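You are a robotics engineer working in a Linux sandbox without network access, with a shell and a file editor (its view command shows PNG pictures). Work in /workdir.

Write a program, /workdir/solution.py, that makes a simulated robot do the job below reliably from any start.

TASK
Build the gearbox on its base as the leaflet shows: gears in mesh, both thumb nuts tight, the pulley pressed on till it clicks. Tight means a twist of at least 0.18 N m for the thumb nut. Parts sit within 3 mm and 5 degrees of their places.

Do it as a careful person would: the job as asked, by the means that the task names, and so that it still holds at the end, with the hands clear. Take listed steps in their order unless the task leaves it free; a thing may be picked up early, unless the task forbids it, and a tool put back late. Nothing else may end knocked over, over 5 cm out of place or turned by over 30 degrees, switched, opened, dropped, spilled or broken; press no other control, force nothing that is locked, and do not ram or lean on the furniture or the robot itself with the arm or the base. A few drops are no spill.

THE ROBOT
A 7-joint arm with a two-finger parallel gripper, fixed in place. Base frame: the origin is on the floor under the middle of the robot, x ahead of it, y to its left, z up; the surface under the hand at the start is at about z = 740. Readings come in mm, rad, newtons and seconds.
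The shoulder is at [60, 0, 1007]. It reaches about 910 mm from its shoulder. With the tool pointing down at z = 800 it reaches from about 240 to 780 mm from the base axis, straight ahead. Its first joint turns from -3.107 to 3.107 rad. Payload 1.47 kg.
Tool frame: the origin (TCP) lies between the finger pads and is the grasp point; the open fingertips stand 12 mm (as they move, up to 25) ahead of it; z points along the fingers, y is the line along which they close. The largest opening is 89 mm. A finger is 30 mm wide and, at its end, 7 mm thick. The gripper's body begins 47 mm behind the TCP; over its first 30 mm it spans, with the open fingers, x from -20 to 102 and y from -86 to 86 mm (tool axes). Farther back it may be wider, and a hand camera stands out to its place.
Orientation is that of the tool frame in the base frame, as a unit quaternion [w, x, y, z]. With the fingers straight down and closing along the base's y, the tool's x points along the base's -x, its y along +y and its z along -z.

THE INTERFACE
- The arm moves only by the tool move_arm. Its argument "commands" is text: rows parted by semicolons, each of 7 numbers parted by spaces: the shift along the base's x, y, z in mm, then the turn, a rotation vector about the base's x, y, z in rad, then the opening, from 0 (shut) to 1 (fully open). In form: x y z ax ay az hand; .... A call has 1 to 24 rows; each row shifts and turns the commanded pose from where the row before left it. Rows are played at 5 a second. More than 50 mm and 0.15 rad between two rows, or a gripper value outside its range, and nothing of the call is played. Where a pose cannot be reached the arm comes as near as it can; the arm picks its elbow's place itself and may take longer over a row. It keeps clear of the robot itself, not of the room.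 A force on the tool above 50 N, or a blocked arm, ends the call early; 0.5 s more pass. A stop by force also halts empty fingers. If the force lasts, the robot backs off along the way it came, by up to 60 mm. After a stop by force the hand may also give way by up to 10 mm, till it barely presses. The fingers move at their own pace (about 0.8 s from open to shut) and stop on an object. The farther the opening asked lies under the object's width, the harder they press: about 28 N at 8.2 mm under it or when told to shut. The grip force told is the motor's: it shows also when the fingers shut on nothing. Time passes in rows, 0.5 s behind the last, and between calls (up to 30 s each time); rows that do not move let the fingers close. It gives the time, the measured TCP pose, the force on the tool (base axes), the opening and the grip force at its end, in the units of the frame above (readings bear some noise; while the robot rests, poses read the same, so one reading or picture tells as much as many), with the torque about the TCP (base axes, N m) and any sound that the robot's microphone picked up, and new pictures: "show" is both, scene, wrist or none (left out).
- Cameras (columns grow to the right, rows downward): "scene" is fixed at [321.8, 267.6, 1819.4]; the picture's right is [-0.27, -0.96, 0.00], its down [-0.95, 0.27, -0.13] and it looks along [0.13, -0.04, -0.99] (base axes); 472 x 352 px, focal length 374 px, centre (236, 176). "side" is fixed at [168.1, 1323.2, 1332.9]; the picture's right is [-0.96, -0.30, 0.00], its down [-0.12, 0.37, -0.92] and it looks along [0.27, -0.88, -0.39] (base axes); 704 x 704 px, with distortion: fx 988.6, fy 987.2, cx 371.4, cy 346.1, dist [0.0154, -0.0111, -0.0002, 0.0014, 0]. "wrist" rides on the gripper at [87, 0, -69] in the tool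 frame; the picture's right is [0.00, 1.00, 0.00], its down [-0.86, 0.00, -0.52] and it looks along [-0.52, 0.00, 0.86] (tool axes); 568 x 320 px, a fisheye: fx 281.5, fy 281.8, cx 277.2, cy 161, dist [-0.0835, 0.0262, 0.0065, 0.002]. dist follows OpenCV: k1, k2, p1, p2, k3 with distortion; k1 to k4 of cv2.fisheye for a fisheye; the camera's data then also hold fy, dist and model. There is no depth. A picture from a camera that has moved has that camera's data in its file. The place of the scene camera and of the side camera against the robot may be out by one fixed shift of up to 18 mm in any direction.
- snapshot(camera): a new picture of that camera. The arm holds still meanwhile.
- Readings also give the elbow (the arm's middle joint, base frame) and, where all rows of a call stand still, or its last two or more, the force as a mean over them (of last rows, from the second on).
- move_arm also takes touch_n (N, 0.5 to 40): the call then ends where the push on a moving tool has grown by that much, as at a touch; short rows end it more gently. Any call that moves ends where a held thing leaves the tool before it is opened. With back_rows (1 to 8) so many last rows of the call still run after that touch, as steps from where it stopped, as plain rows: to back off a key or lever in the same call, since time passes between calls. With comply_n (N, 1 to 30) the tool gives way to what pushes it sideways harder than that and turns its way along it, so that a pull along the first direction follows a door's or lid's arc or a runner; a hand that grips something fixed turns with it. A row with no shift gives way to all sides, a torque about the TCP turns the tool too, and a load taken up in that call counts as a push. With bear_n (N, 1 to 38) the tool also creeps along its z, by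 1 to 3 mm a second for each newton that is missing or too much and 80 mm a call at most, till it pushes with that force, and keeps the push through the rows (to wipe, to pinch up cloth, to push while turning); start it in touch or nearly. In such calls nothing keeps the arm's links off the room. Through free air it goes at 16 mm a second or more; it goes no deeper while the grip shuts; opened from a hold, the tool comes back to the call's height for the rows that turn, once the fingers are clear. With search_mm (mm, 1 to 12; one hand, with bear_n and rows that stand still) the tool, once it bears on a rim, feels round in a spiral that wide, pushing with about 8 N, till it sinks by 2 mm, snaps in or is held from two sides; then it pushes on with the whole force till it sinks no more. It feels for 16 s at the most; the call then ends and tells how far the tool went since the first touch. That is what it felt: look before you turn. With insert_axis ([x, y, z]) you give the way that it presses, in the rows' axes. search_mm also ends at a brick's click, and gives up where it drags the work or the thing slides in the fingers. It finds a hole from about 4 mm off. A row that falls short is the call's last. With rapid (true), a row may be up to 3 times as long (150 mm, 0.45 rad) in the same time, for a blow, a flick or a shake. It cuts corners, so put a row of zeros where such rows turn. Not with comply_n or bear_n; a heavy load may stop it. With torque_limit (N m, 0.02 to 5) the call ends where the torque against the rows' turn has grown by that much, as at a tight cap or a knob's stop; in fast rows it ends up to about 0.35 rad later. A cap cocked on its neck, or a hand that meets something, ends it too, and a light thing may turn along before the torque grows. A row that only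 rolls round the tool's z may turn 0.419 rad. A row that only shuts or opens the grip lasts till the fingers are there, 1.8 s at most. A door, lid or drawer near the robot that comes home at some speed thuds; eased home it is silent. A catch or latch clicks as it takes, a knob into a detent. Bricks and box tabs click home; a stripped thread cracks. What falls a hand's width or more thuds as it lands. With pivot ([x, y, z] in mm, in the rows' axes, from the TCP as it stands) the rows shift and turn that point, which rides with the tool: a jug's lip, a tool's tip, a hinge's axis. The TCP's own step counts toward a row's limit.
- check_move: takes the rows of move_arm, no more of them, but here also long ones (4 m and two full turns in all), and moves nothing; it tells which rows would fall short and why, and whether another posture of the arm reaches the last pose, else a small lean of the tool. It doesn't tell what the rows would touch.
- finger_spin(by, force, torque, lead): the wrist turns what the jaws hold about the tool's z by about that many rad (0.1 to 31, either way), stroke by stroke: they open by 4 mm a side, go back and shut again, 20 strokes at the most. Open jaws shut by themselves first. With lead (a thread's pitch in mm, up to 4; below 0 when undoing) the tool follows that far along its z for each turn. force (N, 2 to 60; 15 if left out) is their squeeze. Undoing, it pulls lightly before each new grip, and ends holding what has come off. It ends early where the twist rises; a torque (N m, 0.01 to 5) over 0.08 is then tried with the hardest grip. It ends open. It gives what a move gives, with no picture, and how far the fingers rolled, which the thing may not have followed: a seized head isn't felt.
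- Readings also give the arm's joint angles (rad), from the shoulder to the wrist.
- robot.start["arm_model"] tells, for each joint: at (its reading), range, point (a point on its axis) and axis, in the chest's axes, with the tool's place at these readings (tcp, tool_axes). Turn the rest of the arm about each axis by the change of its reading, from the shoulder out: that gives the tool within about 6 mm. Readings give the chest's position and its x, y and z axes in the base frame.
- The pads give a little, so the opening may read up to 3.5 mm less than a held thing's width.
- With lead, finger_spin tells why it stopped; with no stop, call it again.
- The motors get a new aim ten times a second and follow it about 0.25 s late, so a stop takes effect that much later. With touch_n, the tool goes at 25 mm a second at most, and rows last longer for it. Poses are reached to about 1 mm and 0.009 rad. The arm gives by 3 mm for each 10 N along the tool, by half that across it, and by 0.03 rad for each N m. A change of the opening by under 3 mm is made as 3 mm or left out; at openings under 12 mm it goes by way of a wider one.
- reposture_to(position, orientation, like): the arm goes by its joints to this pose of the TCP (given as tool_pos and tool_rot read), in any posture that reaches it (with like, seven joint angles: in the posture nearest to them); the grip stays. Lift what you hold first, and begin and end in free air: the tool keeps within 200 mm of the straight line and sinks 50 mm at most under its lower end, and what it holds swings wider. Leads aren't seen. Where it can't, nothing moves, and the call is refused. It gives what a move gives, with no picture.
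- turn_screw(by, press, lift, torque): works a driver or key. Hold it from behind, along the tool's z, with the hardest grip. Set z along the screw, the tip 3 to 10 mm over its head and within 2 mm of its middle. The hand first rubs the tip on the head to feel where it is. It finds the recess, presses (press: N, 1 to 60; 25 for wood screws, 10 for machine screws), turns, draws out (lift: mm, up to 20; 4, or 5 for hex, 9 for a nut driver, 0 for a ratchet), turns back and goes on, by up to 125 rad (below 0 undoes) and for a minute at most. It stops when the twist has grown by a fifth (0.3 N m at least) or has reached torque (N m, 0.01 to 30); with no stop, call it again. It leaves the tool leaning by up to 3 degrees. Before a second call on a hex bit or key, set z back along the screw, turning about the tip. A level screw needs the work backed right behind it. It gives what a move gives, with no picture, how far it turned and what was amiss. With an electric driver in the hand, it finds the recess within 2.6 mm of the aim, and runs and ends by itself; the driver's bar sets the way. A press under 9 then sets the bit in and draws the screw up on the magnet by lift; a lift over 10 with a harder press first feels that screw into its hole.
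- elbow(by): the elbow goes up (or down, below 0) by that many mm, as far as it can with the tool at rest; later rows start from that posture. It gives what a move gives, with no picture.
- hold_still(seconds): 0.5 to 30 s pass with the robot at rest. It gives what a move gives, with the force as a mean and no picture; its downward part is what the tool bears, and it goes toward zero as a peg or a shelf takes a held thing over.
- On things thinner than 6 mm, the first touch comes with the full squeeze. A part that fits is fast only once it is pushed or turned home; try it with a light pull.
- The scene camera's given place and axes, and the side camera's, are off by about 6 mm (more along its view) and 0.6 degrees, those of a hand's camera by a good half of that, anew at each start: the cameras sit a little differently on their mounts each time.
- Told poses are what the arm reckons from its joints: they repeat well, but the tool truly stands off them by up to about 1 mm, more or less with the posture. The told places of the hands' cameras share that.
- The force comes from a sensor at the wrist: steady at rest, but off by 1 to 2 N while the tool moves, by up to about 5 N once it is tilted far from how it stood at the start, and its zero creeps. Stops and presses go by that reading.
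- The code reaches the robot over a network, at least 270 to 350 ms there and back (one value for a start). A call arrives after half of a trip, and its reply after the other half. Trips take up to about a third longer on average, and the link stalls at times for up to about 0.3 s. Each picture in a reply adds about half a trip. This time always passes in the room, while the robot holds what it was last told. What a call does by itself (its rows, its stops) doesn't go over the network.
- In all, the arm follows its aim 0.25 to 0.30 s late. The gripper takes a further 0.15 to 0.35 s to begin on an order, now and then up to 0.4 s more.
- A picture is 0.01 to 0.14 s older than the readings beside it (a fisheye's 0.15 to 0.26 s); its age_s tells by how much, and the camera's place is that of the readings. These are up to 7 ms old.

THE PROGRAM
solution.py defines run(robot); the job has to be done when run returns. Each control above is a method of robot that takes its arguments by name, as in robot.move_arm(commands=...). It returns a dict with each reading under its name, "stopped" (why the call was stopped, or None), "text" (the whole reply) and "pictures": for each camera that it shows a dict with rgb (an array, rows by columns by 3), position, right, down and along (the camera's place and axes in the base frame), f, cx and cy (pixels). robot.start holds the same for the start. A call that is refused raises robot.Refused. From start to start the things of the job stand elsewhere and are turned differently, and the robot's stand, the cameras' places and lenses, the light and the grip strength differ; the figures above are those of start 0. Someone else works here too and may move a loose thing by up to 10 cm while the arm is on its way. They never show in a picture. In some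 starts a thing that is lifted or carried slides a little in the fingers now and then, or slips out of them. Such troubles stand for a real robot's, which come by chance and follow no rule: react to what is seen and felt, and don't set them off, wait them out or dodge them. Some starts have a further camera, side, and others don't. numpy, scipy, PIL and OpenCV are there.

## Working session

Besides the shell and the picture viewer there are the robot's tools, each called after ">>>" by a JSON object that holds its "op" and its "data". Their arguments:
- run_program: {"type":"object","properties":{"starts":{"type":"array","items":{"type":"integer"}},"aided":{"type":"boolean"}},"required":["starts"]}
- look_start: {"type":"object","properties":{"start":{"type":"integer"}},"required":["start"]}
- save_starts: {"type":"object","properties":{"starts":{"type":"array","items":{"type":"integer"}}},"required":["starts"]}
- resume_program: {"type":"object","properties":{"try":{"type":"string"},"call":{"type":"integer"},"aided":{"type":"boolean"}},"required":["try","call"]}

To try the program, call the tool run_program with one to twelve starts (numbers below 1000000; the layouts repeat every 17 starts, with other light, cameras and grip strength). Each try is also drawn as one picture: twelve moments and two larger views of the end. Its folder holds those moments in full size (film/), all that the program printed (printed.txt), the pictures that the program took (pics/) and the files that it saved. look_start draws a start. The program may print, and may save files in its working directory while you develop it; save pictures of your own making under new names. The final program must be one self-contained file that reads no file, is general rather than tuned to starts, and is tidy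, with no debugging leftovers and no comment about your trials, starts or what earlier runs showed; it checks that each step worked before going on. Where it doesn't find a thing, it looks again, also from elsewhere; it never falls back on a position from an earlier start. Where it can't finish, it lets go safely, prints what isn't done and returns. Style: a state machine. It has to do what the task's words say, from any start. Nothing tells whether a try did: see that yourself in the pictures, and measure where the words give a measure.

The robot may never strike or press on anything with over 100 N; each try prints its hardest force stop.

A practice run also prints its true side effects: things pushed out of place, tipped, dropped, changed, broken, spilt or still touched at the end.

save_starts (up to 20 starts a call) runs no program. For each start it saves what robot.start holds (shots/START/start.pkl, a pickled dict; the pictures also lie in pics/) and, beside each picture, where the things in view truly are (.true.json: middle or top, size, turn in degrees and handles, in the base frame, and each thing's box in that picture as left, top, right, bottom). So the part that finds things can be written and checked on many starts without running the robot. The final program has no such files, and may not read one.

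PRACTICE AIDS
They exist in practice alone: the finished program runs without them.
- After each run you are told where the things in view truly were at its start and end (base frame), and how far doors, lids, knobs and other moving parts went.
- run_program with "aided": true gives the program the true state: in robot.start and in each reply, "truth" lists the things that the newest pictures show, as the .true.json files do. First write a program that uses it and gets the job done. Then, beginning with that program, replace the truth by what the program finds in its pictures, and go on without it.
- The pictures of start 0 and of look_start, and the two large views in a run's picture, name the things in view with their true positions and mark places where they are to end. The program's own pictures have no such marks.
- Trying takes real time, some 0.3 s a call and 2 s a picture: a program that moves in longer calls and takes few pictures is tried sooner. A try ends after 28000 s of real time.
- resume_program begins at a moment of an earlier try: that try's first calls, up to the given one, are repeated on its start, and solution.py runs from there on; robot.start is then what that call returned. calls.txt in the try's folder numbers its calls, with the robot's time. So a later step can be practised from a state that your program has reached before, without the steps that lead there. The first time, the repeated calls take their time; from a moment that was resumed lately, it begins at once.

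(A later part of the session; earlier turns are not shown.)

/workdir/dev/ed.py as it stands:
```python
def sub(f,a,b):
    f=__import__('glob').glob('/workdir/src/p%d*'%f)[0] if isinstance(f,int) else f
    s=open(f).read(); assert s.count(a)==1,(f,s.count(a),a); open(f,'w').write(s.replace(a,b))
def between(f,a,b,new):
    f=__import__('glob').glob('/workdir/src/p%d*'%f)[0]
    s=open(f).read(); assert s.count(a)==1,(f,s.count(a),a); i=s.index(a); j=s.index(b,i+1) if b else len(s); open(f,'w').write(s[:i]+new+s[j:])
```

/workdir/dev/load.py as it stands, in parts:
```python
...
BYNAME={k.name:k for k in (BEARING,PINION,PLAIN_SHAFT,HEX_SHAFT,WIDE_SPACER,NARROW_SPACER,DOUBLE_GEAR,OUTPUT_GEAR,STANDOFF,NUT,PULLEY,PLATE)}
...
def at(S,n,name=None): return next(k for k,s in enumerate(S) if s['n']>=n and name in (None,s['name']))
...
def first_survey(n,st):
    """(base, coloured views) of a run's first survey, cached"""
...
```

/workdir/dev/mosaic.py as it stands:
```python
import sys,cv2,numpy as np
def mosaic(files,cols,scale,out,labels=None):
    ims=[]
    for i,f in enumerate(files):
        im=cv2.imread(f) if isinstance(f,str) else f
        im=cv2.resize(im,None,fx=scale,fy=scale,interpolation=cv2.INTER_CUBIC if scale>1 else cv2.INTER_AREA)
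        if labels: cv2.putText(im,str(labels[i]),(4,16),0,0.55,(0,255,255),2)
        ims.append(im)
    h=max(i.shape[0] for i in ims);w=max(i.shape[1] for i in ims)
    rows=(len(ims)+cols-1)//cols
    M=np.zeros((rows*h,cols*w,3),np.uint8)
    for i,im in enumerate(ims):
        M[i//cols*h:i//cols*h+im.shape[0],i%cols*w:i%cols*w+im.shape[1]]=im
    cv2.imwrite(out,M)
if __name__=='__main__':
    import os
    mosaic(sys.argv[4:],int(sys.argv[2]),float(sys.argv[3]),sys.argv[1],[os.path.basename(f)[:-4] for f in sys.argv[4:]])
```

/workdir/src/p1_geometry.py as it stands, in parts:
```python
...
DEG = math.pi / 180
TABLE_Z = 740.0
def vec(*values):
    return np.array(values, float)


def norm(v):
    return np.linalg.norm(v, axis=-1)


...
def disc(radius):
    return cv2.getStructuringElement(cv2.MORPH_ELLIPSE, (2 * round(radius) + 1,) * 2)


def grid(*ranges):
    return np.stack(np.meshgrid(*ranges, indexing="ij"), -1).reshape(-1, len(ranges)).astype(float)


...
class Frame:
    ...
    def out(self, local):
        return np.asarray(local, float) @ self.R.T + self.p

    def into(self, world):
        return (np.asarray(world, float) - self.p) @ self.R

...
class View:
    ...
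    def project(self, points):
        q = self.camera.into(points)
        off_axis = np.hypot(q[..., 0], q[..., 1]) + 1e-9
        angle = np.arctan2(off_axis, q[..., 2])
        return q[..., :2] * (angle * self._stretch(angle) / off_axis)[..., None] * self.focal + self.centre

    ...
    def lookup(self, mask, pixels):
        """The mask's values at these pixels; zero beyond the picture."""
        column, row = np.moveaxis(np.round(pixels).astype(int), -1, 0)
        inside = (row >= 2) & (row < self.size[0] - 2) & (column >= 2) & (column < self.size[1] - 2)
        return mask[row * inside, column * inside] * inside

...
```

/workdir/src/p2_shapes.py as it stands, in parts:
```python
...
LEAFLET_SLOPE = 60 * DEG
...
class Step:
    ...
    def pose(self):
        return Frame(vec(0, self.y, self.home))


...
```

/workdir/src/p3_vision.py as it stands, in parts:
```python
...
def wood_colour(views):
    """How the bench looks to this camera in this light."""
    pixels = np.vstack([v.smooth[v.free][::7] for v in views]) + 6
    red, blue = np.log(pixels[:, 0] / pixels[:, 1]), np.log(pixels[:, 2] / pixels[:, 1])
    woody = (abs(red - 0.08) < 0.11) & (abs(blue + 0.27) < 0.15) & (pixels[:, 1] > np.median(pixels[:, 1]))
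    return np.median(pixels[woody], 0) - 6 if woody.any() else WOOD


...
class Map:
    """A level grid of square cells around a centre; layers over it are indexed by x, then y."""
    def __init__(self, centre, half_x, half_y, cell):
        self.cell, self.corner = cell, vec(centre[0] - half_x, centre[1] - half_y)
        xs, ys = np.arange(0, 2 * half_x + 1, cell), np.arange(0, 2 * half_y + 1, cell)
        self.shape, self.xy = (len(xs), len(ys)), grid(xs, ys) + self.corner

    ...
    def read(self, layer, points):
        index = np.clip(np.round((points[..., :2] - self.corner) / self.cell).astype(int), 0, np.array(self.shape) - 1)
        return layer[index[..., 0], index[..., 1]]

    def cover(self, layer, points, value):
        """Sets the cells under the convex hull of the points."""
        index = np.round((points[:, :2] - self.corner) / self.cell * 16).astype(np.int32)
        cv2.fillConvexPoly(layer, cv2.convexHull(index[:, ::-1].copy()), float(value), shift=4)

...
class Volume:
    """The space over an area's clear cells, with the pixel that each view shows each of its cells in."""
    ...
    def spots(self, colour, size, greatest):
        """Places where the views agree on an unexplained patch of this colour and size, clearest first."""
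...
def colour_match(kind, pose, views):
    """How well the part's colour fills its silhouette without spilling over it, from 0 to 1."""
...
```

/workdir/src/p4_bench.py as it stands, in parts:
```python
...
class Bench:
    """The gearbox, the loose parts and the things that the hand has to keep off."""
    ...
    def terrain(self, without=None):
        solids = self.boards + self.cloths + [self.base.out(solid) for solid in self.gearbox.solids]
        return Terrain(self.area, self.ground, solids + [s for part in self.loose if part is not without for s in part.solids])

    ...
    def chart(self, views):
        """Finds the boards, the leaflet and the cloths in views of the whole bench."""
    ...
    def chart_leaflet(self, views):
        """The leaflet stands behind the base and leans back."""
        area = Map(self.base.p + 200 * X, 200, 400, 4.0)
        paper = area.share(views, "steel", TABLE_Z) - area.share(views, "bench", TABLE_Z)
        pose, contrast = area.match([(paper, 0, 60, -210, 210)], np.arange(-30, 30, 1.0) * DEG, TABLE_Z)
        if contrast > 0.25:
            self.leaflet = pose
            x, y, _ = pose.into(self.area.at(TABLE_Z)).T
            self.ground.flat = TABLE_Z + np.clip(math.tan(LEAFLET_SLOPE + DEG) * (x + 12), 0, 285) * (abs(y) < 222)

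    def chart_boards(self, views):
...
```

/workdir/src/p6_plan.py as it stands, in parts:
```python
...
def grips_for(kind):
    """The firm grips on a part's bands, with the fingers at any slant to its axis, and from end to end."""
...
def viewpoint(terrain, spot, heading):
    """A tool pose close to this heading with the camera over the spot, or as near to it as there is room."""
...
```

>>> {"op": "run_program", "data": {"starts": [211,177,227,228,229,230,231,232,233,234,235,236], "aided": true}}

```text
start 211: the program ran to its end; ended at 1758 s after 390 calls; force stops 0; side effects: none; picture: runs/033_start211/film.png
truly, at the start (base frame, mm): flange bearing middle [518.0, 348.0, 746.0], turned -72.0 degrees; flange bearing middle [586.0, 346.0, 746.0], turned -94.0 degrees; flange bearing middle [546.0, 227.0, 757.0], turned -116.0 degrees; flange bearing middle [634.0, 344.0, 746.0], turned 59.0 degrees; flange bearing middle [602.0, 225.0, 757.0], turned -19.0 degrees; flange bearing middle [515.0, 292.0, 757.0], turned -126.0 degrees; pinion shaft middle [701.0, 121.0, 790.0], turned 75.0 degrees; plain shaft middle [692.0, 220.0, 787.0], turned -90.0 degrees; hex shaft middle [692.0, 160.0, 794.0], turned -90.0 degrees; double gear middle [506.0, -226.0, 763.0], turned -68.0 degrees; wide spacer middle [587.0, -417.0, 746.0], turned -157.0 degrees; output gear middle [704.0, -416.0, 752.0], turned -65.0 degrees; narrow spacer middle [671.0, -309.0, 757.0], turned 20.0 degrees; long standoff middle [703.0, -215.0, 775.0], turned -173.0 degrees; long standoff middle [692.0, -256.0, 775.0], turned -90.0 degrees; bearing plate middle [620.0, -280.0, 764.0], turned -90.0 degrees
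truly, at the end (base frame, mm): flange bearing middle [635.0, -30.0, 764.0], turned -71.0 degrees; flange bearing middle [634.0, -30.0, 817.0], turned -94.0 degrees; flange bearing middle [635.0, 8.0, 764.0], turned -116.0 degrees; flange bearing middle [634.0, -68.0, 817.0], turned 64.0 degrees; flange bearing middle [634.0, -68.0, 764.0], turned -29.0 degrees; flange bearing middle [634.0, 8.0, 817.0], turned -126.0 degrees; pinion shaft middle [635.0, 8.0, 797.0], turned 76.0 degrees; plain shaft middle [634.0, -30.0, 793.0], turned -88.0 degrees; hex shaft middle [634.0, -68.0, 800.0], turned -148.0 degrees; double gear middle [635.0, -30.0, 784.0], turned -54.0 degrees; wide spacer middle [634.0, -69.0, 778.0], turned 163.0 degrees; output gear middle [634.0, -68.0, 796.0], turned 31.0 degrees; narrow spacer middle [635.0, -30.0, 802.0], turned 103.0 degrees; long standoff middle [634.0, -110.0, 786.0], turned -62.0 degrees; long standoff middle [635.0, 50.0, 786.0], turned -70.0 degrees; bearing plate middle [634.0, -30.0, 813.0], turned -90.0 degrees
The gearbox is built.

start 177: the program ran to its end; ended at 1608 s after 380 calls; force stops 0; side effects: none; picture: runs/033_start177/film.png
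truly, at the start (base frame, mm): flange bearing middle [518.0, 348.0, 746.0], turned -72.0 degrees; flange bearing middle [586.0, 346.0, 746.0], turned -94.0 degrees; flange bearing middle [546.0, 227.0, 757.0], turned -116.0 degrees; flange bearing middle [634.0, 344.0, 746.0], turned 59.0 degrees; flange bearing middle [602.0, 225.0, 757.0], turned -19.0 degrees; flange bearing middle [515.0, 292.0, 757.0], turned -126.0 degrees; pinion shaft middle [701.0, 121.0, 790.0], turned 75.0 degrees; plain shaft middle [692.0, 220.0, 787.0], turned -90.0 degrees; hex shaft middle [692.0, 160.0, 794.0], turned -90.0 degrees; double gear middle [506.0, -226.0, 763.0], turned -68.0 degrees; wide spacer middle [587.0, -417.0, 746.0], turned -157.0 degrees; output gear middle [704.0, -416.0, 752.0], turned -65.0 degrees; narrow spacer middle [671.0, -309.0, 757.0], turned 20.0 degrees; long standoff middle [703.0, -215.0, 775.0], turned -173.0 degrees; long standoff middle [692.0, -256.0, 775.0], turned -90.0 degrees; bearing plate middle [620.0, -280.0, 764.0], turned -90.0 degrees
truly, at the end (base frame, mm): flange bearing middle [635.0, 9.0, 764.0], turned -71.0 degrees; flange bearing middle [635.0, -30.0, 817.0], turned -95.0 degrees; flange bearing middle [635.0, -30.0, 764.0], turned -116.0 degrees; flange bearing middle [635.0, -68.0, 817.0], turned 58.0 degrees; flange bearing middle [635.0, -68.0, 764.0], turned 13.0 degrees; flange bearing middle [635.0, 9.0, 817.0], turned -126.0 degrees; pinion shaft middle [635.0, 9.0, 797.0], turned 78.0 degrees; plain shaft middle [635.0, -30.0, 793.0], turned -90.0 degrees; hex shaft middle [635.0, -68.0, 800.0], turned 146.0 degrees; double gear middle [635.0, -30.0, 784.0], turned -42.0 degrees; wide spacer middle [635.0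, -68.0, 778.0], turned 97.0 degrees; output gear middle [635.0, -68.0, 796.0], turned 26.0 degrees; narrow spacer middle [635.0, -30.0, 802.0], turned 101.0 degrees; long standoff middle [635.0, -110.0, 786.0], turned -63.0 degrees; long standoff middle [635.0, 51.0, 786.0], turned -80.0 degrees; bearing plate middle [635.0, -30.0, 813.0], turned -90.0 degrees
The gearbox is built.

start 227: the program ran to its end; ended at 1851 s after 392 calls; force stops 0; side effects: none; picture: runs/033_start227/film.png
truly, at the start (base frame, mm): flange bearing middle [635.0, 453.0, 746.0], turned -145.0 degrees; flange bearing middle [588.0, 278.0, 757.0], turned -79.0 degrees; flange bearing middle [460.0, 320.0, 757.0], turned -90.0 degrees; flange bearing middle [581.0, 331.0, 757.0], turned 89.0 degrees; flange bearing middle [535.0, 248.0, 757.0], turned -152.0 degrees; flange bearing middle [494.0, 456.0, 746.0], turned 161.0 degrees; pinion shaft middle [642.0, 380.0, 791.0], turned -90.0 degrees; plain shaft middle [642.0, 320.0, 787.0], turned -90.0 degrees; hex shaft middle [642.0, 260.0, 794.0], turned -90.0 degrees; double gear middle [456.0, -116.0, 763.0], turned -30.0 degrees; wide spacer middle [702.0, -301.0, 746.0], turned 50.0 degrees; output gear middle [466.0, -264.0, 763.0], turned 6.0 degrees; narrow spacer middle [642.0, -204.0, 757.0], turned -90.0 degrees; long standoff middle [642.0, -108.0, 775.0], turned -90.0 degrees; long standoff middle [642.0, -156.0, 775.0], turned -90.0 degrees; bearing plate middle [570.0, -180.0, 764.0], turned -90.0 degrees
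truly, at the end (base frame, mm): flange bearing middle [583.0, 32.0, 817.0], turned -115.0 degrees; flange bearing middle [584.0, 32.0, 764.0], turned -19.0 degrees; flange bearing middle [584.0, 70.0, 817.0], turned -90.0 degrees; flange bearing middle [585.0, 109.0, 817.0], turned 88.0 degrees; flange bearing middle [584.0, 70.0, 764.0], turned -152.0 degrees; flange bearing middle [585.0, 109.0, 764.0], turned 161.0 degrees; pinion shaft middle [585.0, 109.0, 797.0], turned -91.0 degrees; plain shaft middle [584.0, 70.0, 793.0], turned -91.0 degrees; hex shaft middle [583.0, 32.0, 800.0], turned -91.0 degrees; double gear middle [584.0, 70.0, 784.0], turned -22.0 degrees; wide spacer middle [584.0, 32.0, 778.0], turned 119.0 degrees; output gear middle [584.0, 32.0, 796.0], turned 29.0 degrees; narrow spacer middle [584.0, 70.0, 802.0], turned -90.0 degrees; long standoff middle [583.0, -10.0, 786.0], turned -101.0 degrees; long standoff middle [585.0, 150.0, 786.0], turned -91.0 degrees; bearing plate middle [584.0, 70.0, 813.0], turned -91.0 degrees
The gearbox is built.

start 228: the program did not end by itself; ended at 99 s after 33 calls; force stops 0; side effects: none; picture: runs/033_start228/film.png
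truly, at the start (base frame, mm): flange bearing middle [518.0, 348.0, 746.0], turned -72.0 degrees; flange bearing middle [586.0, 346.0, 746.0], turned -94.0 degrees; flange bearing middle [546.0, 227.0, 757.0], turned -116.0 degrees; flange bearing middle [634.0, 344.0, 746.0], turned 59.0 degrees; flange bearing middle [602.0, 225.0, 757.0], turned -19.0 degrees; flange bearing middle [515.0, 292.0, 757.0], turned -126.0 degrees; pinion shaft middle [701.0, 121.0, 790.0], turned 75.0 degrees; plain shaft middle [692.0, 220.0, 787.0], turned -90.0 degrees; hex shaft middle [692.0, 160.0, 794.0], turned -90.0 degrees; double gear middle [506.0, -226.0, 763.0], turned -68.0 degrees; wide spacer middle [587.0, -417.0, 746.0], turned -157.0 degrees; output gear middle [704.0, -416.0, 752.0], turned -65.0 degrees; narrow spacer middle [671.0, -309.0, 757.0], turned 20.0 degrees; long standoff middle [703.0, -215.0, 775.0], turned -173.0 degrees; long standoff middle [692.0, -256.0, 775.0], turned -90.0 degrees; bearing plate middle [620.0, -280.0, 764.0], turned -90.0 degrees
truly, at the end (base frame, mm): flange bearing middle [518.0, 348.0, 746.0], turned -72.0 degrees; flange bearing middle [586.0, 346.0, 746.0], turned -94.0 degrees; flange bearing middle [546.0, 227.0, 757.0], turned -116.0 degrees; flange bearing middle [634.0, 344.0, 746.0], turned 59.0 degrees; flange bearing middle [602.0, 225.0, 757.0], turned -19.0 degrees; flange bearing middle [515.0, 292.0, 757.0], turned -126.0 degrees; pinion shaft middle [701.0, 121.0, 790.0], turned 75.0 degrees; plain shaft middle [692.0, 220.0, 787.0], turned -90.0 degrees; hex shaft middle [692.0, 160.0, 794.0], turned -90.0 degrees; double gear middle [506.0, -226.0, 763.0], turned -68.0 degrees; wide spacer middle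 [587.0, -417.0, 746.0], turned -157.0 degrees; output gear middle [704.0, -416.0, 752.0], turned -65.0 degrees; narrow spacer middle [671.0, -309.0, 757.0], turned 20.0 degrees; long standoff middle [703.0, -215.0, 775.0], turned -173.0 degrees; long standoff middle [692.0, -256.0, 775.0], turned -90.0 degrees; bearing plate middle [620.0, -280.0, 764.0], turned -90.0 degrees

start 229: the program did not end by itself; ended at 104 s after 34 calls; force stops 0; side effects: none; picture: runs/033_start229/film.png
truly, at the start (base frame, mm): flange bearing middle [638.0, 238.0, 757.0], turned -137.0 degrees; flange bearing middle [588.0, 257.0, 757.0], turned -176.0 degrees; flange bearing middle [642.0, 329.0, 757.0], turned -94.0 degrees; flange bearing middle [576.0, 163.0, 752.0], turned 47.0 degrees; flange bearing middle [526.0, 247.0, 757.0], turned -96.0 degrees; flange bearing middle [518.0, 295.0, 757.0], turned 164.0 degrees; pinion shaft middle [692.0, 330.0, 791.0], turned -90.0 degrees; plain shaft middle [692.0, 270.0, 787.0], turned -90.0 degrees; hex shaft middle [692.0, 210.0, 794.0], turned -90.0 degrees; double gear middle [520.0, -137.0, 763.0], turned -127.0 degrees; wide spacer middle [714.0, -355.0, 746.0], turned -6.0 degrees; output gear middle [597.0, -383.0, 752.0], turned 44.0 degrees; narrow spacer middle [672.0, -141.0, 757.0], turned -104.0 degrees; long standoff middle [514.0, -236.0, 775.0], turned -175.0 degrees; long standoff middle [680.0, -195.0, 775.0], turned -93.0 degrees; bearing plate middle [607.0, -216.0, 764.0], turned -93.0 degrees
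truly, at the end (base frame, mm): flange bearing middle [638.0, 238.0, 757.0], turned -137.0 degrees; flange bearing middle [588.0, 257.0, 757.0], turned -176.0 degrees; flange bearing middle [642.0, 329.0, 757.0], turned -94.0 degrees; flange bearing middle [576.0, 163.0, 752.0], turned 47.0 degrees; flange bearing middle [526.0, 247.0, 757.0], turned -96.0 degrees; flange bearing middle [518.0, 295.0, 757.0], turned 164.0 degrees; pinion shaft middle [692.0, 330.0, 791.0], turned -90.0 degrees; plain shaft middle [692.0, 270.0, 787.0], turned -90.0 degrees; hex shaft middle [692.0, 210.0, 794.0], turned -90.0 degrees; double gear middle [520.0, -137.0, 763.0], turned -127.0 degrees; wide spacer middle [714.0, -355.0, 746.0], turned -6.0 degrees; output gear middle [597.0, -383.0, 752.0], turned 44.0 degrees; narrow spacer middle [672.0, -141.0, 757.0], turned -104.0 degrees; long standoff middle [514.0, -236.0, 775.0], turned -175.0 degrees; long standoff middle [680.0, -195.0, 775.0], turned -93.0 degrees; bearing plate middle [607.0, -216.0, 764.0], turned -93.0 degrees

start 230: the program ran to its end; ended at 1441 s after 355 calls; force stops 0; side effects: none; picture: runs/033_start230/film.png
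truly, at the start (base frame, mm): flange bearing middle [473.0, 397.0, 746.0], turned -160.0 degrees; flange bearing middle [413.0, 251.0, 757.0], turned 152.0 degrees; flange bearing middle [407.0, 353.0, 757.0], turned 94.0 degrees; flange bearing middle [470.0, 266.0, 757.0], turned -89.0 degrees; flange bearing middle [596.0, 380.0, 749.0], turned -89.0 degrees; flange bearing middle [475.0, 171.0, 757.0], turned 165.0 degrees; pinion shaft middle [529.0, 374.0, 779.0], turned 97.0 degrees; plain shaft middle [594.0, 268.0, 787.0], turned -89.0 degrees; hex shaft middle [595.0, 208.0, 794.0], turned -89.0 degrees; double gear middle [430.0, -182.0, 763.0], turned -90.0 degrees; wide spacer middle [438.0, -328.0, 757.0], turned -86.0 degrees; output gear middle [576.0, -371.0, 752.0], turned -175.0 degrees; narrow spacer middle [592.0, -272.0, 757.0], turned -21.0 degrees; long standoff middle [578.0, -135.0, 775.0], turned 160.0 degrees; long standoff middle [592.0, -206.0, 775.0], turned -90.0 degrees; bearing plate middle [520.0, -230.0, 764.0], turned -90.0 degrees
truly, at the end (base frame, mm): flange bearing middle [535.0, 20.0, 764.0], turned 179.0 degrees; flange bearing middle [535.0, 20.0, 817.0], turned 153.0 degrees; flange bearing middle [535.0, -18.0, 764.0], turned 93.0 degrees; flange bearing middle [535.0, 59.0, 764.0], turned -89.0 degrees; flange bearing middle [535.0, 59.0, 817.0], turned 165.0 degrees; pinion shaft middle [535.0, 59.0, 797.0], turned 98.0 degrees; plain shaft middle [535.0, 20.0, 793.0], turned -89.0 degrees; hex shaft middle [535.0, -18.0, 800.0], turned -89.0 degrees; double gear middle [535.0, 20.0, 784.0], turned -80.0 degrees; wide spacer middle [534.0, -19.0, 778.0], turned -64.0 degrees; output gear middle [535.0,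 -18.0, 796.0], turned -149.0 degrees; narrow spacer middle [535.0, 20.0, 802.0], turned 159.0 degrees; long standoff middle [535.0, -60.0, 786.0], turned -69.0 degrees; long standoff middle [535.0, 100.0, 786.0], turned -80.0 degrees; bearing plate middle [534.0, 20.0, 813.0], turned -90.0 degrees; thumb nut middle [535.0, 100.0, 823.0], turned 52.0 degrees
The gearbox is built.

start 231: the simulator could not run this start; take another

start 232: the program ran to its end; ended at 1463 s after 338 calls; force stops 0; side effects: none; picture: runs/033_start232/film.png
truly, at the start (base frame, mm): flange bearing middle [564.0, 402.0, 746.0], turned 171.0 degrees; flange bearing middle [470.0, 196.0, 757.0], turned 117.0 degrees; flange bearing middle [552.0, 330.0, 757.0], turned 47.0 degrees; flange bearing middle [632.0, 400.0, 746.0], turned 78.0 degrees; flange bearing middle [560.0, 279.0, 757.0], turned 3.0 degrees; flange bearing middle [509.0, 259.0, 757.0], turned -91.0 degrees; pinion shaft middle [576.0, 322.0, 767.0], turned -69.0 degrees; plain shaft middle [642.0, 270.0, 787.0], turned -90.0 degrees; hex shaft middle [642.0, 210.0, 794.0], turned -90.0 degrees; double gear middle [434.0, -251.0, 763.0], turned -30.0 degrees; wide spacer middle [674.0, -334.0, 746.0], turned 51.0 degrees; output gear middle [444.0, -347.0, 758.0], turned 98.0 degrees; narrow spacer middle [621.0, -252.0, 757.0], turned -91.0 degrees; long standoff middle [623.0, -156.0, 775.0], turned -91.0 degrees; long standoff middle [622.0, -204.0, 775.0], turned -91.0 degrees; bearing plate middle [550.0, -226.0, 764.0], turned -91.0 degrees
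truly, at the end (base frame, mm): flange bearing middle [584.0, 59.0, 817.0], turned 172.0 degrees; flange bearing middle [584.0, -18.0, 764.0], turned 116.0 degrees; flange bearing middle [584.0, 20.0, 817.0], turned 47.0 degrees; flange bearing middle [584.0, -18.0, 817.0], turned 79.0 degrees; flange bearing middle [584.0, 20.0, 764.0], turned 3.0 degrees; flange bearing middle [584.0, 59.0, 764.0], turned -92.0 degrees; pinion shaft middle [585.0, 59.0, 797.0], turned 66.0 degrees; plain shaft middle [584.0, 20.0, 793.0], turned -90.0 degrees; hex shaft middle [584.0, -18.0, 800.0], turned -115.0 degrees; double gear middle [584.0, 20.0, 784.0], turned -26.0 degrees; wide spacer middle [584.0, -18.0, 778.0], turned 106.0 degrees; output gear middle [584.0, -18.0, 796.0], turned -118.0 degrees; narrow spacer middle [584.0, 21.0, 802.0], turned -83.0 degrees; long standoff middle [584.0, -60.0, 786.0], turned -91.0 degrees; long standoff middle [585.0, 100.0, 786.0], turned -91.0 degrees; bearing plate middle [584.0, 20.0, 813.0], turned -90.0 degrees
The gearbox is built.

start 233: the program ran to its end; ended at 1714 s after 398 calls; force stops 0; side effects: none; picture: runs/033_start233/film.png
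truly, at the start (base frame, mm): flange bearing middle [657.0, 316.0, 757.0], turned -90.0 degrees; flange bearing middle [514.0, 396.0, 746.0], turned -136.0 degrees; flange bearing middle [516.0, 267.0, 757.0], turned -92.0 degrees; flange bearing middle [591.0, 322.0, 757.0], turned -43.0 degrees; flange bearing middle [539.0, 160.0, 753.0], turned 1.0 degrees; flange bearing middle [573.0, 206.0, 757.0], turned -92.0 degrees; pinion shaft middle [574.0, 371.0, 779.0], turned 93.0 degrees; plain shaft middle [698.0, 262.0, 787.0], turned -92.0 degrees; hex shaft middle [697.0, 202.0, 794.0], turned -92.0 degrees; double gear middle [513.0, -162.0, 763.0], turned 124.0 degrees; wide spacer middle [630.0, -367.0, 746.0], turned 80.0 degrees; output gear middle [489.0, -287.0, 763.0], turned 95.0 degrees; narrow spacer middle [571.0, -239.0, 757.0], turned -85.0 degrees; long standoff middle [692.0, -132.0, 775.0], turned -118.0 degrees; long standoff middle [692.0, -206.0, 775.0], turned -90.0 degrees; bearing plate middle [620.0, -230.0, 764.0], turned -90.0 degrees
truly, at the end (base frame, mm): flange bearing middle [635.0, 59.0, 764.0], turned 0.0 degrees; flange bearing middle [635.0, 59.0, 817.0], turned -136.0 degrees; flange bearing middle [635.0, -18.0, 764.0], turned -92.0 degrees; flange bearing middle [634.0, -18.0, 817.0], turned -33.0 degrees; flange bearing middle [635.0, 20.0, 817.0], turned 178.0 degrees; flange bearing middle [635.0, 20.0, 764.0], turned -87.0 degrees; pinion shaft middle [635.0, 59.0, 797.0], turned 92.0 degrees; plain shaft middle [635.0, 20.0, 793.0], turned -95.0 degrees; hex shaft middle [635.0, -18.0, 800.0], turned 145.0 degrees; double gear middle [635.0, 20.0, 784.0], turned 129.0 degrees; wide spacer middle [635.0,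 -18.0, 778.0], turned -10.0 degrees; output gear middle [634.0, -19.0, 796.0], turned 84.0 degrees; narrow spacer middle [635.0, 20.0, 802.0], turned -15.0 degrees; long standoff middle [634.0, -60.0, 786.0], turned -118.0 degrees; long standoff middle [635.0, 100.0, 786.0], turned -90.0 degrees; bearing plate middle [634.0, 20.0, 813.0], turned -90.0 degrees
The gearbox is built.

start 234: the program ran to its end; ended at 1369 s after 331 calls; force stops 0; side effects: none; picture: runs/033_start234/film.png
truly, at the start (base frame, mm): flange bearing middle [494.0, 324.0, 757.0], turned 74.0 degrees; flange bearing middle [495.0, 404.0, 746.0], turned -23.0 degrees; flange bearing middle [460.0, 270.0, 757.0], turned -90.0 degrees; flange bearing middle [561.0, 295.0, 757.0], turned 178.0 degrees; flange bearing middle [460.0, 210.0, 757.0], turned -90.0 degrees; flange bearing middle [518.0, 210.0, 757.0], turned -90.0 degrees; pinion shaft middle [642.0, 330.0, 791.0], turned -90.0 degrees; plain shaft middle [642.0, 270.0, 787.0], turned -90.0 degrees; hex shaft middle [642.0, 210.0, 794.0], turned -90.0 degrees; double gear middle [478.0, -168.0, 763.0], turned -94.0 degrees; wide spacer middle [430.0, -372.0, 746.0], turned -8.0 degrees; output gear middle [690.0, -334.0, 752.0], turned -104.0 degrees; narrow spacer middle [634.0, -251.0, 757.0], turned -94.0 degrees; long standoff middle [641.0, -155.0, 775.0], turned -94.0 degrees; long standoff middle [633.0, -190.0, 775.0], turned -42.0 degrees; bearing plate middle [564.0, -222.0, 764.0], turned -94.0 degrees
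truly, at the end (base frame, mm): flange bearing middle [585.0, 20.0, 764.0], turned 74.0 degrees; flange bearing middle [585.0, 59.0, 764.0], turned -23.0 degrees; flange bearing middle [585.0, 20.0, 817.0], turned -91.0 degrees; flange bearing middle [585.0, -18.0, 764.0], turned 177.0 degrees; flange bearing middle [585.0, -18.0, 817.0], turned -89.0 degrees; flange bearing middle [585.0, 59.0, 817.0], turned -90.0 degrees; pinion shaft middle [585.0, 59.0, 797.0], turned -89.0 degrees; plain shaft middle [585.0, 20.0, 793.0], turned -90.0 degrees; hex shaft middle [585.0, -18.0, 800.0], turned -88.0 degrees; double gear middle [585.0, 20.0, 784.0], turned -77.0 degrees; wide spacer middle [585.0, -18.0, 778.0], turned 24.0 degrees; output gear middle [585.0, -18.0, 796.0], turned -27.0 degrees; narrow spacer middle [584.0, 20.0, 802.0], turned -83.0 degrees; long standoff middle [585.0, -60.0, 786.0], turned -94.0 degrees; long standoff middle [585.0, 100.0, 786.0], turned -41.0 degrees; bearing plate middle [585.0, 20.0, 813.0], turned -90.0 degrees
The gearbox is built.

start 235: the simulator could not run this start; take another

start 236: the program ran to its end; ended at 1514 s after 345 calls; force stops 0; side effects: none; picture: runs/033_start236/film.png
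truly, at the start (base frame, mm): flange bearing middle [407.0, 350.0, 757.0], turned -7.0 degrees; flange bearing middle [425.0, 241.0, 757.0], turned -93.0 degrees; flange bearing middle [463.0, 338.0, 757.0], turned 96.0 degrees; flange bearing middle [420.0, 454.0, 746.0], turned -32.0 degrees; flange bearing middle [518.0, 242.0, 757.0], turned 60.0 degrees; flange bearing middle [468.0, 260.0, 757.0], turned -90.0 degrees; pinion shaft middle [484.0, 429.0, 779.0], turned 133.0 degrees; plain shaft middle [592.0, 320.0, 787.0], turned -90.0 degrees; hex shaft middle [592.0, 260.0, 794.0], turned -90.0 degrees; double gear middle [437.0, -120.0, 763.0], turned -85.0 degrees; wide spacer middle [397.0, -239.0, 757.0], turned 130.0 degrees; output gear middle [645.0, -289.0, 752.0], turned 151.0 degrees; narrow spacer middle [604.0, -179.0, 757.0], turned -85.0 degrees; long standoff middle [596.0, -83.0, 775.0], turned -85.0 degrees; long standoff middle [600.0, -131.0, 775.0], turned -85.0 degrees; bearing plate middle [530.0, -160.0, 764.0], turned -85.0 degrees
truly, at the end (base frame, mm): flange bearing middle [534.0, 32.0, 764.0], turned -7.0 degrees; flange bearing middle [534.0, 32.0, 817.0], turned -93.0 degrees; flange bearing middle [534.0, 70.0, 764.0], turned 94.0 degrees; flange bearing middle [535.0, 109.0, 764.0], turned -42.0 degrees; flange bearing middle [534.0, 109.0, 817.0], turned 60.0 degrees; flange bearing middle [534.0, 70.0, 817.0], turned -70.0 degrees; pinion shaft middle [535.0, 109.0, 797.0], turned 134.0 degrees; plain shaft middle [534.0, 70.0, 793.0], turned -89.0 degrees; hex shaft middle [534.0, 32.0, 800.0], turned 131.0 degrees; double gear middle [534.0, 70.0, 784.0], turned -84.0 degrees; wide spacer middle [534.0, 32.0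, 778.0], turned 10.0 degrees; output gear middle [534.0, 32.0, 796.0], turned 129.0 degrees; narrow spacer middle [534.0, 71.0, 802.0], turned -86.0 degrees; long standoff middle [534.0, 150.0, 786.0], turned -85.0 degrees; long standoff middle [534.0, -10.0, 786.0], turned -85.0 degrees; bearing plate middle [534.0, 70.0, 813.0], turned -90.0 degrees
The gearbox is built.
```

```bash
cd /workdir; for s in 228 229 231 235; do echo == $s; ls -la runs/033_start$s | head -12; cat runs/033_start$s/printed.txt runs/033_start$s/trace.txt 2>/dev/null| cut -c1-300; tail -2 runs/033_start$s/calls.txt | cut -c1-200; done; free -m; cat /sys/fs/cgroup/memory.max /sys/fs/cgroup/memory.peak /sys/fs/cgroup/memory.events 2>/dev/null; dmesg 2>/dev/null | tail -5; df -h /workdir /tmp; du -sh runs dev/cache
```

```text
== 228
total 1880
drwxr-xr-x   4 agent agent    4096 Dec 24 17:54 .
drwxr-xr-x 131 agent agent    4096 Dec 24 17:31 ..
-rw-r--r--   1 agent agent     611 Jan  1  1970 calls.txt
drwxr-xr-x   2 agent agent    4096 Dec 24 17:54 film
-rw-r--r--   1 agent agent 1785709 Jan  1  1970 film.png
drwxr-xr-x   2 agent agent    4096 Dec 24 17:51 pics
-rw-r--r--   1 agent agent       0 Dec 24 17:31 printed.txt
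-rw-r--r--   1 agent agent  112007 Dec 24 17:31 solution.py
-rw-r--r--   1 agent agent     122 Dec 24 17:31 trace.txt
    0 #0    0 calibrate  ->SURVEY base [635.1 -30.  762.4] mount [-1.4  2.   3. ] J[ 0.5  0.5 -0.6  1.7  0.3  1.   1.3]  
32 94.6 s move_arm
33 99.1 s move_arm
== 229
total 1836
drwxr-xr-x   4 agent agent    4096 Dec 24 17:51 .
drwxr-xr-x 131 agent agent    4096 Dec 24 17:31 ..
-rw-r--r--   1 agent agent     632 Jan  1  1970 calls.txt
drwxr-xr-x   2 agent agent    4096 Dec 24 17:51 film
-rw-r--r--   1 agent agent 1740345 Jan  1  1970 film.png
drwxr-xr-x   2 agent agent    4096 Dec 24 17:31 pics
-rw-r--r--   1 agent agent       0 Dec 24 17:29 printed.txt
-rw-r--r--   1 agent agent  112007 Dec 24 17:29 solution.py
-rw-r--r--   1 agent agent     122 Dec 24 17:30 trace.txt
    0 #0    0 calibrate  ->SURVEY base [634.9  20.5 762.1] mount [ 6.6  0.6 -3.8] J[-0.1  0.5  0.2  1.7 -0.1  1.   1.7]  
33 101.3 s move_arm
34 104.1 s move_arm
== 231
total 132
drwxr-xr-x   4 agent agent   4096 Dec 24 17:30 .
drwxr-xr-x 131 agent agent   4096 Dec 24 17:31 ..
drwxr-xr-x   2 agent agent   4096 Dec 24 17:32 .link
drwxr-xr-x   2 agent agent   4096 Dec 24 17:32 pics
-rw-r--r--   1 agent agent      0 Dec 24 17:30 printed.txt
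-rw-r--r--   1 agent agent 112007 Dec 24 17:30 solution.py
-rw-r--r--   1 agent agent    122 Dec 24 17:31 trace.txt
    0 #0    0 calibrate  ->SURVEY base [585.2  21.1 762.2] mount [ 6.5 -1.6 -1.3] J[ 0.1  0.3 -0.   2.   0.   0.9  1.6]  
== 235
total 132
drwxr-xr-x   4 agent agent   4096 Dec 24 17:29 .
drwxr-xr-x 131 agent agent   4096 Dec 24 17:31 ..
drwxr-xr-x   2 agent agent   4096 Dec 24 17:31 .link
drwxr-xr-x   2 agent agent   4096 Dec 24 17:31 pics
-rw-r--r--   1 agent agent      0 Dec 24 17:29 printed.txt
-rw-r--r--   1 agent agent 112007 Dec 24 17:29 solution.py
-rw-r--r--   1 agent agent    119 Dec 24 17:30 trace.txt
    0 #0    0 calibrate  ->SURVEY base [584.3 -31.  762.4] mount [0.9 3.  3.2] J[-0.3  0.3  0.2  2.  -0.1  0.9  1.6]  
               total        used        free      shared  buff/cache   available
Mem:            3984         368        3600          13         260        3616
Swap:              0           0           0
Filesystem      Size  Used Avail Use% Mounted on
/dev/vda        252G   13G   69G  16% /
/dev/vda        252G   13G   69G  16% /
9.6G	runs
1.1G	dev/cachetail: cannot open 'runs/033_start231/calls.txt' for reading: No such file or directory
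tail: cannot open 'runs/033_start235/calls.txt' for reading: No such file or directory
```

```bash
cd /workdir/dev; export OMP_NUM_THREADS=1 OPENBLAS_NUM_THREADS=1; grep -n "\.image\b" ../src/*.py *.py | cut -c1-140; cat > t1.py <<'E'
from load import *
import tracemalloc
tracemalloc.start()
def m(t):
    c,p=tracemalloc.get_traced_memory();print(t,c>>20,p>>20);tracemalloc.reset_peak()
base,V=first_survey(33,232);m('views')
v=V[0];print(len(V),v.image.nbytes,{k:(a.dtype.name,a.base is not None) for k,a in v.colours.items()})
b=Bench(base);b.chart_boards(V);m('boards');b.chart_leaflet(V);m('leaflet')
area=Map(base.p,330,560,3.0);vol=Volume(V,area,b.area.read(b.ground,area.xy)<TABLE_Z+20);m('volume')
vol.spots('red',20,3000);m('spots')
del V,v,vol;m('freed')
t=b.terrain();m('terrain')
for k in BYNAME.values(): grips_for(k)
m('grips')
viewpoint(t,base.p,1.5);m('viewpoint')
E
python3 t1.py
```

```text
../src/p1_geometry.py:151:        self.image = np.asarray(picture["rgb"], np.float32)
../src/p1_geometry.py:152:        self.smooth = cv2.GaussianBlur(self.image, (0, 0), 0.6)
../src/p1_geometry.py:158:        self.size = self.image.shape[:2]
cal1.py:39:    v.image[~v.free]+=50
cam0.py:6:    g=v.image.mean(-1)
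cam0.py:10:    flat=(b<np.percentile(b[g>80],30))&(g>80);d=v.image[...,0]-v.image[...,1];noise=(d-cv2.GaussianBlur(d,(0,0),1.5))[flat].std()
cam0.py:11:    R.append((st,sharp,noise,w[1],np.log(w[0]/w[1]),np.log(w[2]/w[1]),(v.image.max(-1)>252).mean(),*r['tool_pos'],v.focal[0]))
load.py:11:    im=np.clip(v.image,0,255).astype(np.uint8)[...,::-1].copy()
meas.py:46:        pa=cv2.GaussianBlur(v.image.sum(2),(0,0),3)-cv2.GaussianBlur(v.image.sum(2),(0,0),7);pa=pa[c[1]-h:c[1]+h,c[0]-h:c[0]+h]
views 129 146
17 2181120 {'red': ('bool', False), 'orange': ('bool', False), 'gold': ('bool', False), 'green': ('bool', False), 'blue': ('bool', False), 'white': ('bool', False), 'steel': ('bool', False), 'black': ('bool', False), 'bench': ('bool', False), 'board': ('bool', False), 'teal': ('bool', False)}
boards 179 208
leaflet 179 260
volume 230 236
spots 230 266
freed 23 230
terrain 28 32
grips 71 73
viewpoint 76 96
```

```bash
cd /workdir/dev; export OMP_NUM_THREADS=1 OPENBLAS_NUM_THREADS=1; cat > e.py <<'E'
from ed import *
sub(1,'''        self.image = np.asarray(picture["rgb"], np.float32)
        self.smooth = cv2.GaussianBlur(self.image, (0, 0), 0.6)
''','''        self.smooth = cv2.GaussianBlur(np.asarray(picture["rgb"], np.float32), (0, 0), 0.6)
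''')
sub(1,'self.image.shape','self.smooth.shape')
sub('/workdir/dev/load.py','v.image','v.smooth')
sub(3,'''(len(xs), len(ys)), grid(xs, ys) + self.corner''','''(len(xs), len(ys)), (grid(xs, ys) + self.corner).astype(np.float32)''')
sub(4,'''            x, y, _ = pose.into(self.area.at(TABLE_Z)).T
            self.ground.flat = TABLE_Z + np.clip(math.tan(LEAFLET_SLOPE + DEG) * (x + 12), 0, 285) * (abs(y) < 222)
''','''            for x in np.arange(-11, 400):
                strip = pose.out(grid((x, x + 3), (-221, 221), [0]))
                self.area.cover(self.ground, strip, TABLE_Z + min(math.tan(LEAFLET_SLOPE + DEG) * (x + 12), 285))
''')
E
cat > t2.py <<'E'
from load import *
base,V=first_survey(33,232);b=Bench(base);b.chart(V);np.save('/tmp/g%s.npy'%sys.argv[1],b.ground);print(b.leaflet.p-base.p,b.leaflet.yaw/DEG)
E
python3 t2.py 0; python3 e.py; python3 t2.py 1; python3 -c "
import numpy as np
a,b=np.load('/tmp/g0.npy'),np.load('/tmp/g1.npy');k=(a>741)&(a<1020);d=(b-a)[k];print(np.percentile(d,[0.5,5,50,95,99.5]),(abs(b-a)>5).sum())"; python3 mem.py
```

```text
[156.  20. -22.] 3.0
[156.  20. -22.] 3.0
[-0.94012451 -0.82324219 -0.00262451  0.80593872  0.91123505] 251
start rss 91 anon 42 peak 91 t 0.5
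views rss 212 anon 158 peak 212 t 0.8
chart rss 272 anon 216 peak 272 t 3.7
stock rss 350 anon 293 peak 350 t 34.0
19 13.787115760411233
freed rss 254 anon 197 peak 350 t 34.0
plans rss 297 anon 240 peak 350 t 49.0
```

```bash
cd /workdir/dev; export OMP_NUM_THREADS=1 OPENBLAS_NUM_THREADS=1; cat > e.py <<'E'
from ed import *
between(3,'class Volume:','def colour_match(','''class Volume:
    """The space over an area's clear cells, with the block of 2 x 2 pixels that each view shows each of its cells in."""
    levels = TABLE_Z + np.arange(4, 112, 4)

    def __init__(self, views, area, clear):
        self.area, self.sights = area, []
        self.counts = np.zeros((len(self.levels), len(area.xy)), np.uint8)
        for view in views:
            near = np.flatnonzero(clear & (norm(area.xy - view.camera.p[:2]) < 1.15 * (view.camera.p[2] - TABLE_Z) + 30))
            row, column = np.indices(view.size) // 2
            numbers = (row * (column.max() + 1) + column) * view.free
            blocks = np.array([view.lookup(numbers, view.project(area.at(z)[near])) for z in self.levels], np.min_scalar_type(numbers.max()))
            self.counts[:, near] += blocks > 0
            self.sights.append((view, near, blocks))

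    def spots(self, colour, size, greatest):
        """Places where the views agree on an unexplained patch of this colour and size, clearest first."""
        agreed = np.zeros(self.counts.shape, np.float32)
        for view, near, blocks in self.sights:
            mask, scale = view.unexplained[colour], view.focal[0] / (view.camera.p[2] - TABLE_Z)
            _, labels, stats, _ = cv2.connectedComponentsWithStats(mask.view(np.uint8))
            small = mask & (stats[:, cv2.CC_STAT_AREA] < greatest * scale ** 2)[labels]
            patch = cv2.GaussianBlur(small.astype(np.float32), (0, 0), 0.3 * size * scale)
            around = cv2.blur(mask.astype(np.float32), (2 * int(1.5 * max(size, 12) * scale) + 1,) * 2)
            votes = cv2.blur(np.sqrt(np.maximum(patch - 0.8 * around, 0)), (2, 2), anchor=(0, 0))[::2, ::2]
            agreed[:, near] += votes.ravel()[blocks] * (blocks > 0)
        agreed /= np.maximum(self.counts, 2, dtype=np.float32) + 0.6
        strength = agreed.max(0).reshape(self.area.shape)
        peaks = np.flatnonzero((strength >= cv2.dilate(strength, disc(0.6 * max(size, 12) / self.area.cell))) & (strength > 0.18))
        return [vec(*self.area.xy[i], self.levels[agreed[:, i].argmax()]) for i in sorted(peaks, key=lambda i: -strength.flat[i])]


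''')
E
python3 e.py; python3 mem.py; cat det1.py; timeout 560 python3 det1.py 31 2>&1 | cut -c1-200
```

```text
start rss 91 anon 42 peak 91 t 0.6
views rss 212 anon 158 peak 212 t 1.0
chart rss 272 anon 216 peak 272 t 3.9
stock rss 319 anon 262 peak 319 t 31.8
19 13.79208818586492
freed rss 278 anon 221 peak 319 t 31.8
plans rss 321 anon 264 peak 321 t 43.9
from load import *
from multiprocessing import Pool
KINDS=[s.kind for s in STEPS]
def job(a):
    n,st=a
    cv2.setNumThreads(1)
    if n<15:
        b,V=survey(st);w=wood_colour(V)
        for v in V: name_colours(v,w)
    else:
        b,V=first_survey(n,st)
    t=time.time();o=[]
    B=Bench(b);B.chart(V);t1=time.time()
    B.take_stock(V,KINDS,b.p,330,560,LIKELY);T=truth(st);t2=time.time()
    for p in B.loose:
        m=sorted([x for x in T if x['name']==p.kind.name],key=lambda x:norm(p.centre-x['centre']))
        e=norm(p.centre-m[0]['centre']) if m else 0; tl=round(p.pose.tilt/DEG)
        if p.score<.5 or e>2.5 or tl>3: o.append(p.kind.name[:9]+' %.2f'%p.score+(f' ERR{e:.0f}' if e>2.5 else '')+(f" T{tl}/{m[0]['tilt'] if m else '?'}" if tl>3 or m and m[0]['tilt']>3 else ''))
    miss=B.missing(KINDS);N=len(B.loose)
    if 'ghost' in sys.argv:
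        B.take_stock(V,KINDS+list(dict.fromkeys(KINDS)),b.p,330,560,.28)
        o.append('GHOSTS '+' '.join(f"{p.kind.name}:{p.score:.2f}T{p.pose.tilt/DEG:.0f}@{np.round(p.centre-b.p)}" for p in B.loose[N:]))
    return f'{n}/{st} t={t1-t:.0f}+{t2-t1:.0f} MISSING {[k.name for k in miss]} '+', '.join(o)
if __name__=='__main__':
    A=[tuple(map(int,a.split('/'))) for a in sys.argv[1:] if '/' in a]
    A=A or all_runs(int(sys.argv[1]))
    for r in Pool(2).imap(job,A): print(r,flush=True)
31/200 t=2+13 MISSING [] 
31/201 t=2+13 MISSING [] 
31/202 t=2+13 MISSING [] 
31/203 t=2+15 MISSING [] wide spac 0.74 T90/90
31/204 t=2+28 MISSING [] double ge 0.86 T21/21, long stan 0.82 T90/90
31/205 t=2+15 MISSING [] thumb nut 0.61 T51/?
31/206 t=2+19 MISSING [] pulley 0.75 T36/?
31/207 t=3+23 MISSING [] flange be 0.66 T40/36, thumb nut 0.60 T59/?
31/208 t=2+46 MISSING [] thumb nut 0.50, hex shaft 0.47, long stan 0.85 T90/90
31/209 t=2+23 MISSING [] thumb nut 0.60 T49/?, thumb nut 0.58 T52/?, long stan 0.82 T90/90
32/211 t=3+21 MISSING [] 
32/212 t=3+35 MISSING [] flange be 0.55 T57/54, thumb nut 0.59 T48/?, pulley 0.66 T30/?, long stan 0.50
32/213 t=3+15 MISSING [] flange be 0.58 ERR3 T0/16
32/216 t=3+13 MISSING [] flange be 0.57 T59/59
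32/220 t=2+22 MISSING [] wide spac 0.66 T90/90, plain sha 0.49
32/221 t=2+29 MISSING [] double ge 0.81 T21/21, long stan 0.85 T90/90
32/225 t=3+22 MISSING [] long stan 0.86 T90/90
32/226 t=2+24 MISSING [] thumb nut 0.64 T52/?, thumb nut 0.63 T49/?, long stan 0.84 T90/90
33/177 t=3+16 MISSING [] 
33/211 t=3+14 MISSING [] 
33/227 t=3+16 MISSING [] 
33/230 t=2+14 MISSING [] flange be 0.63 ERR3 T0/16
33/232 t=3+33 MISSING [] output ge 0.88 T12/13, thumb nut 0.67 T46/?, pinion sh 0.64 T85/85
33/233 t=3+14 MISSING [] flange be 0.59 T59/59
33/234 t=2+23 MISSING [] 
33/236 t=2+15 MISSING [] 
```

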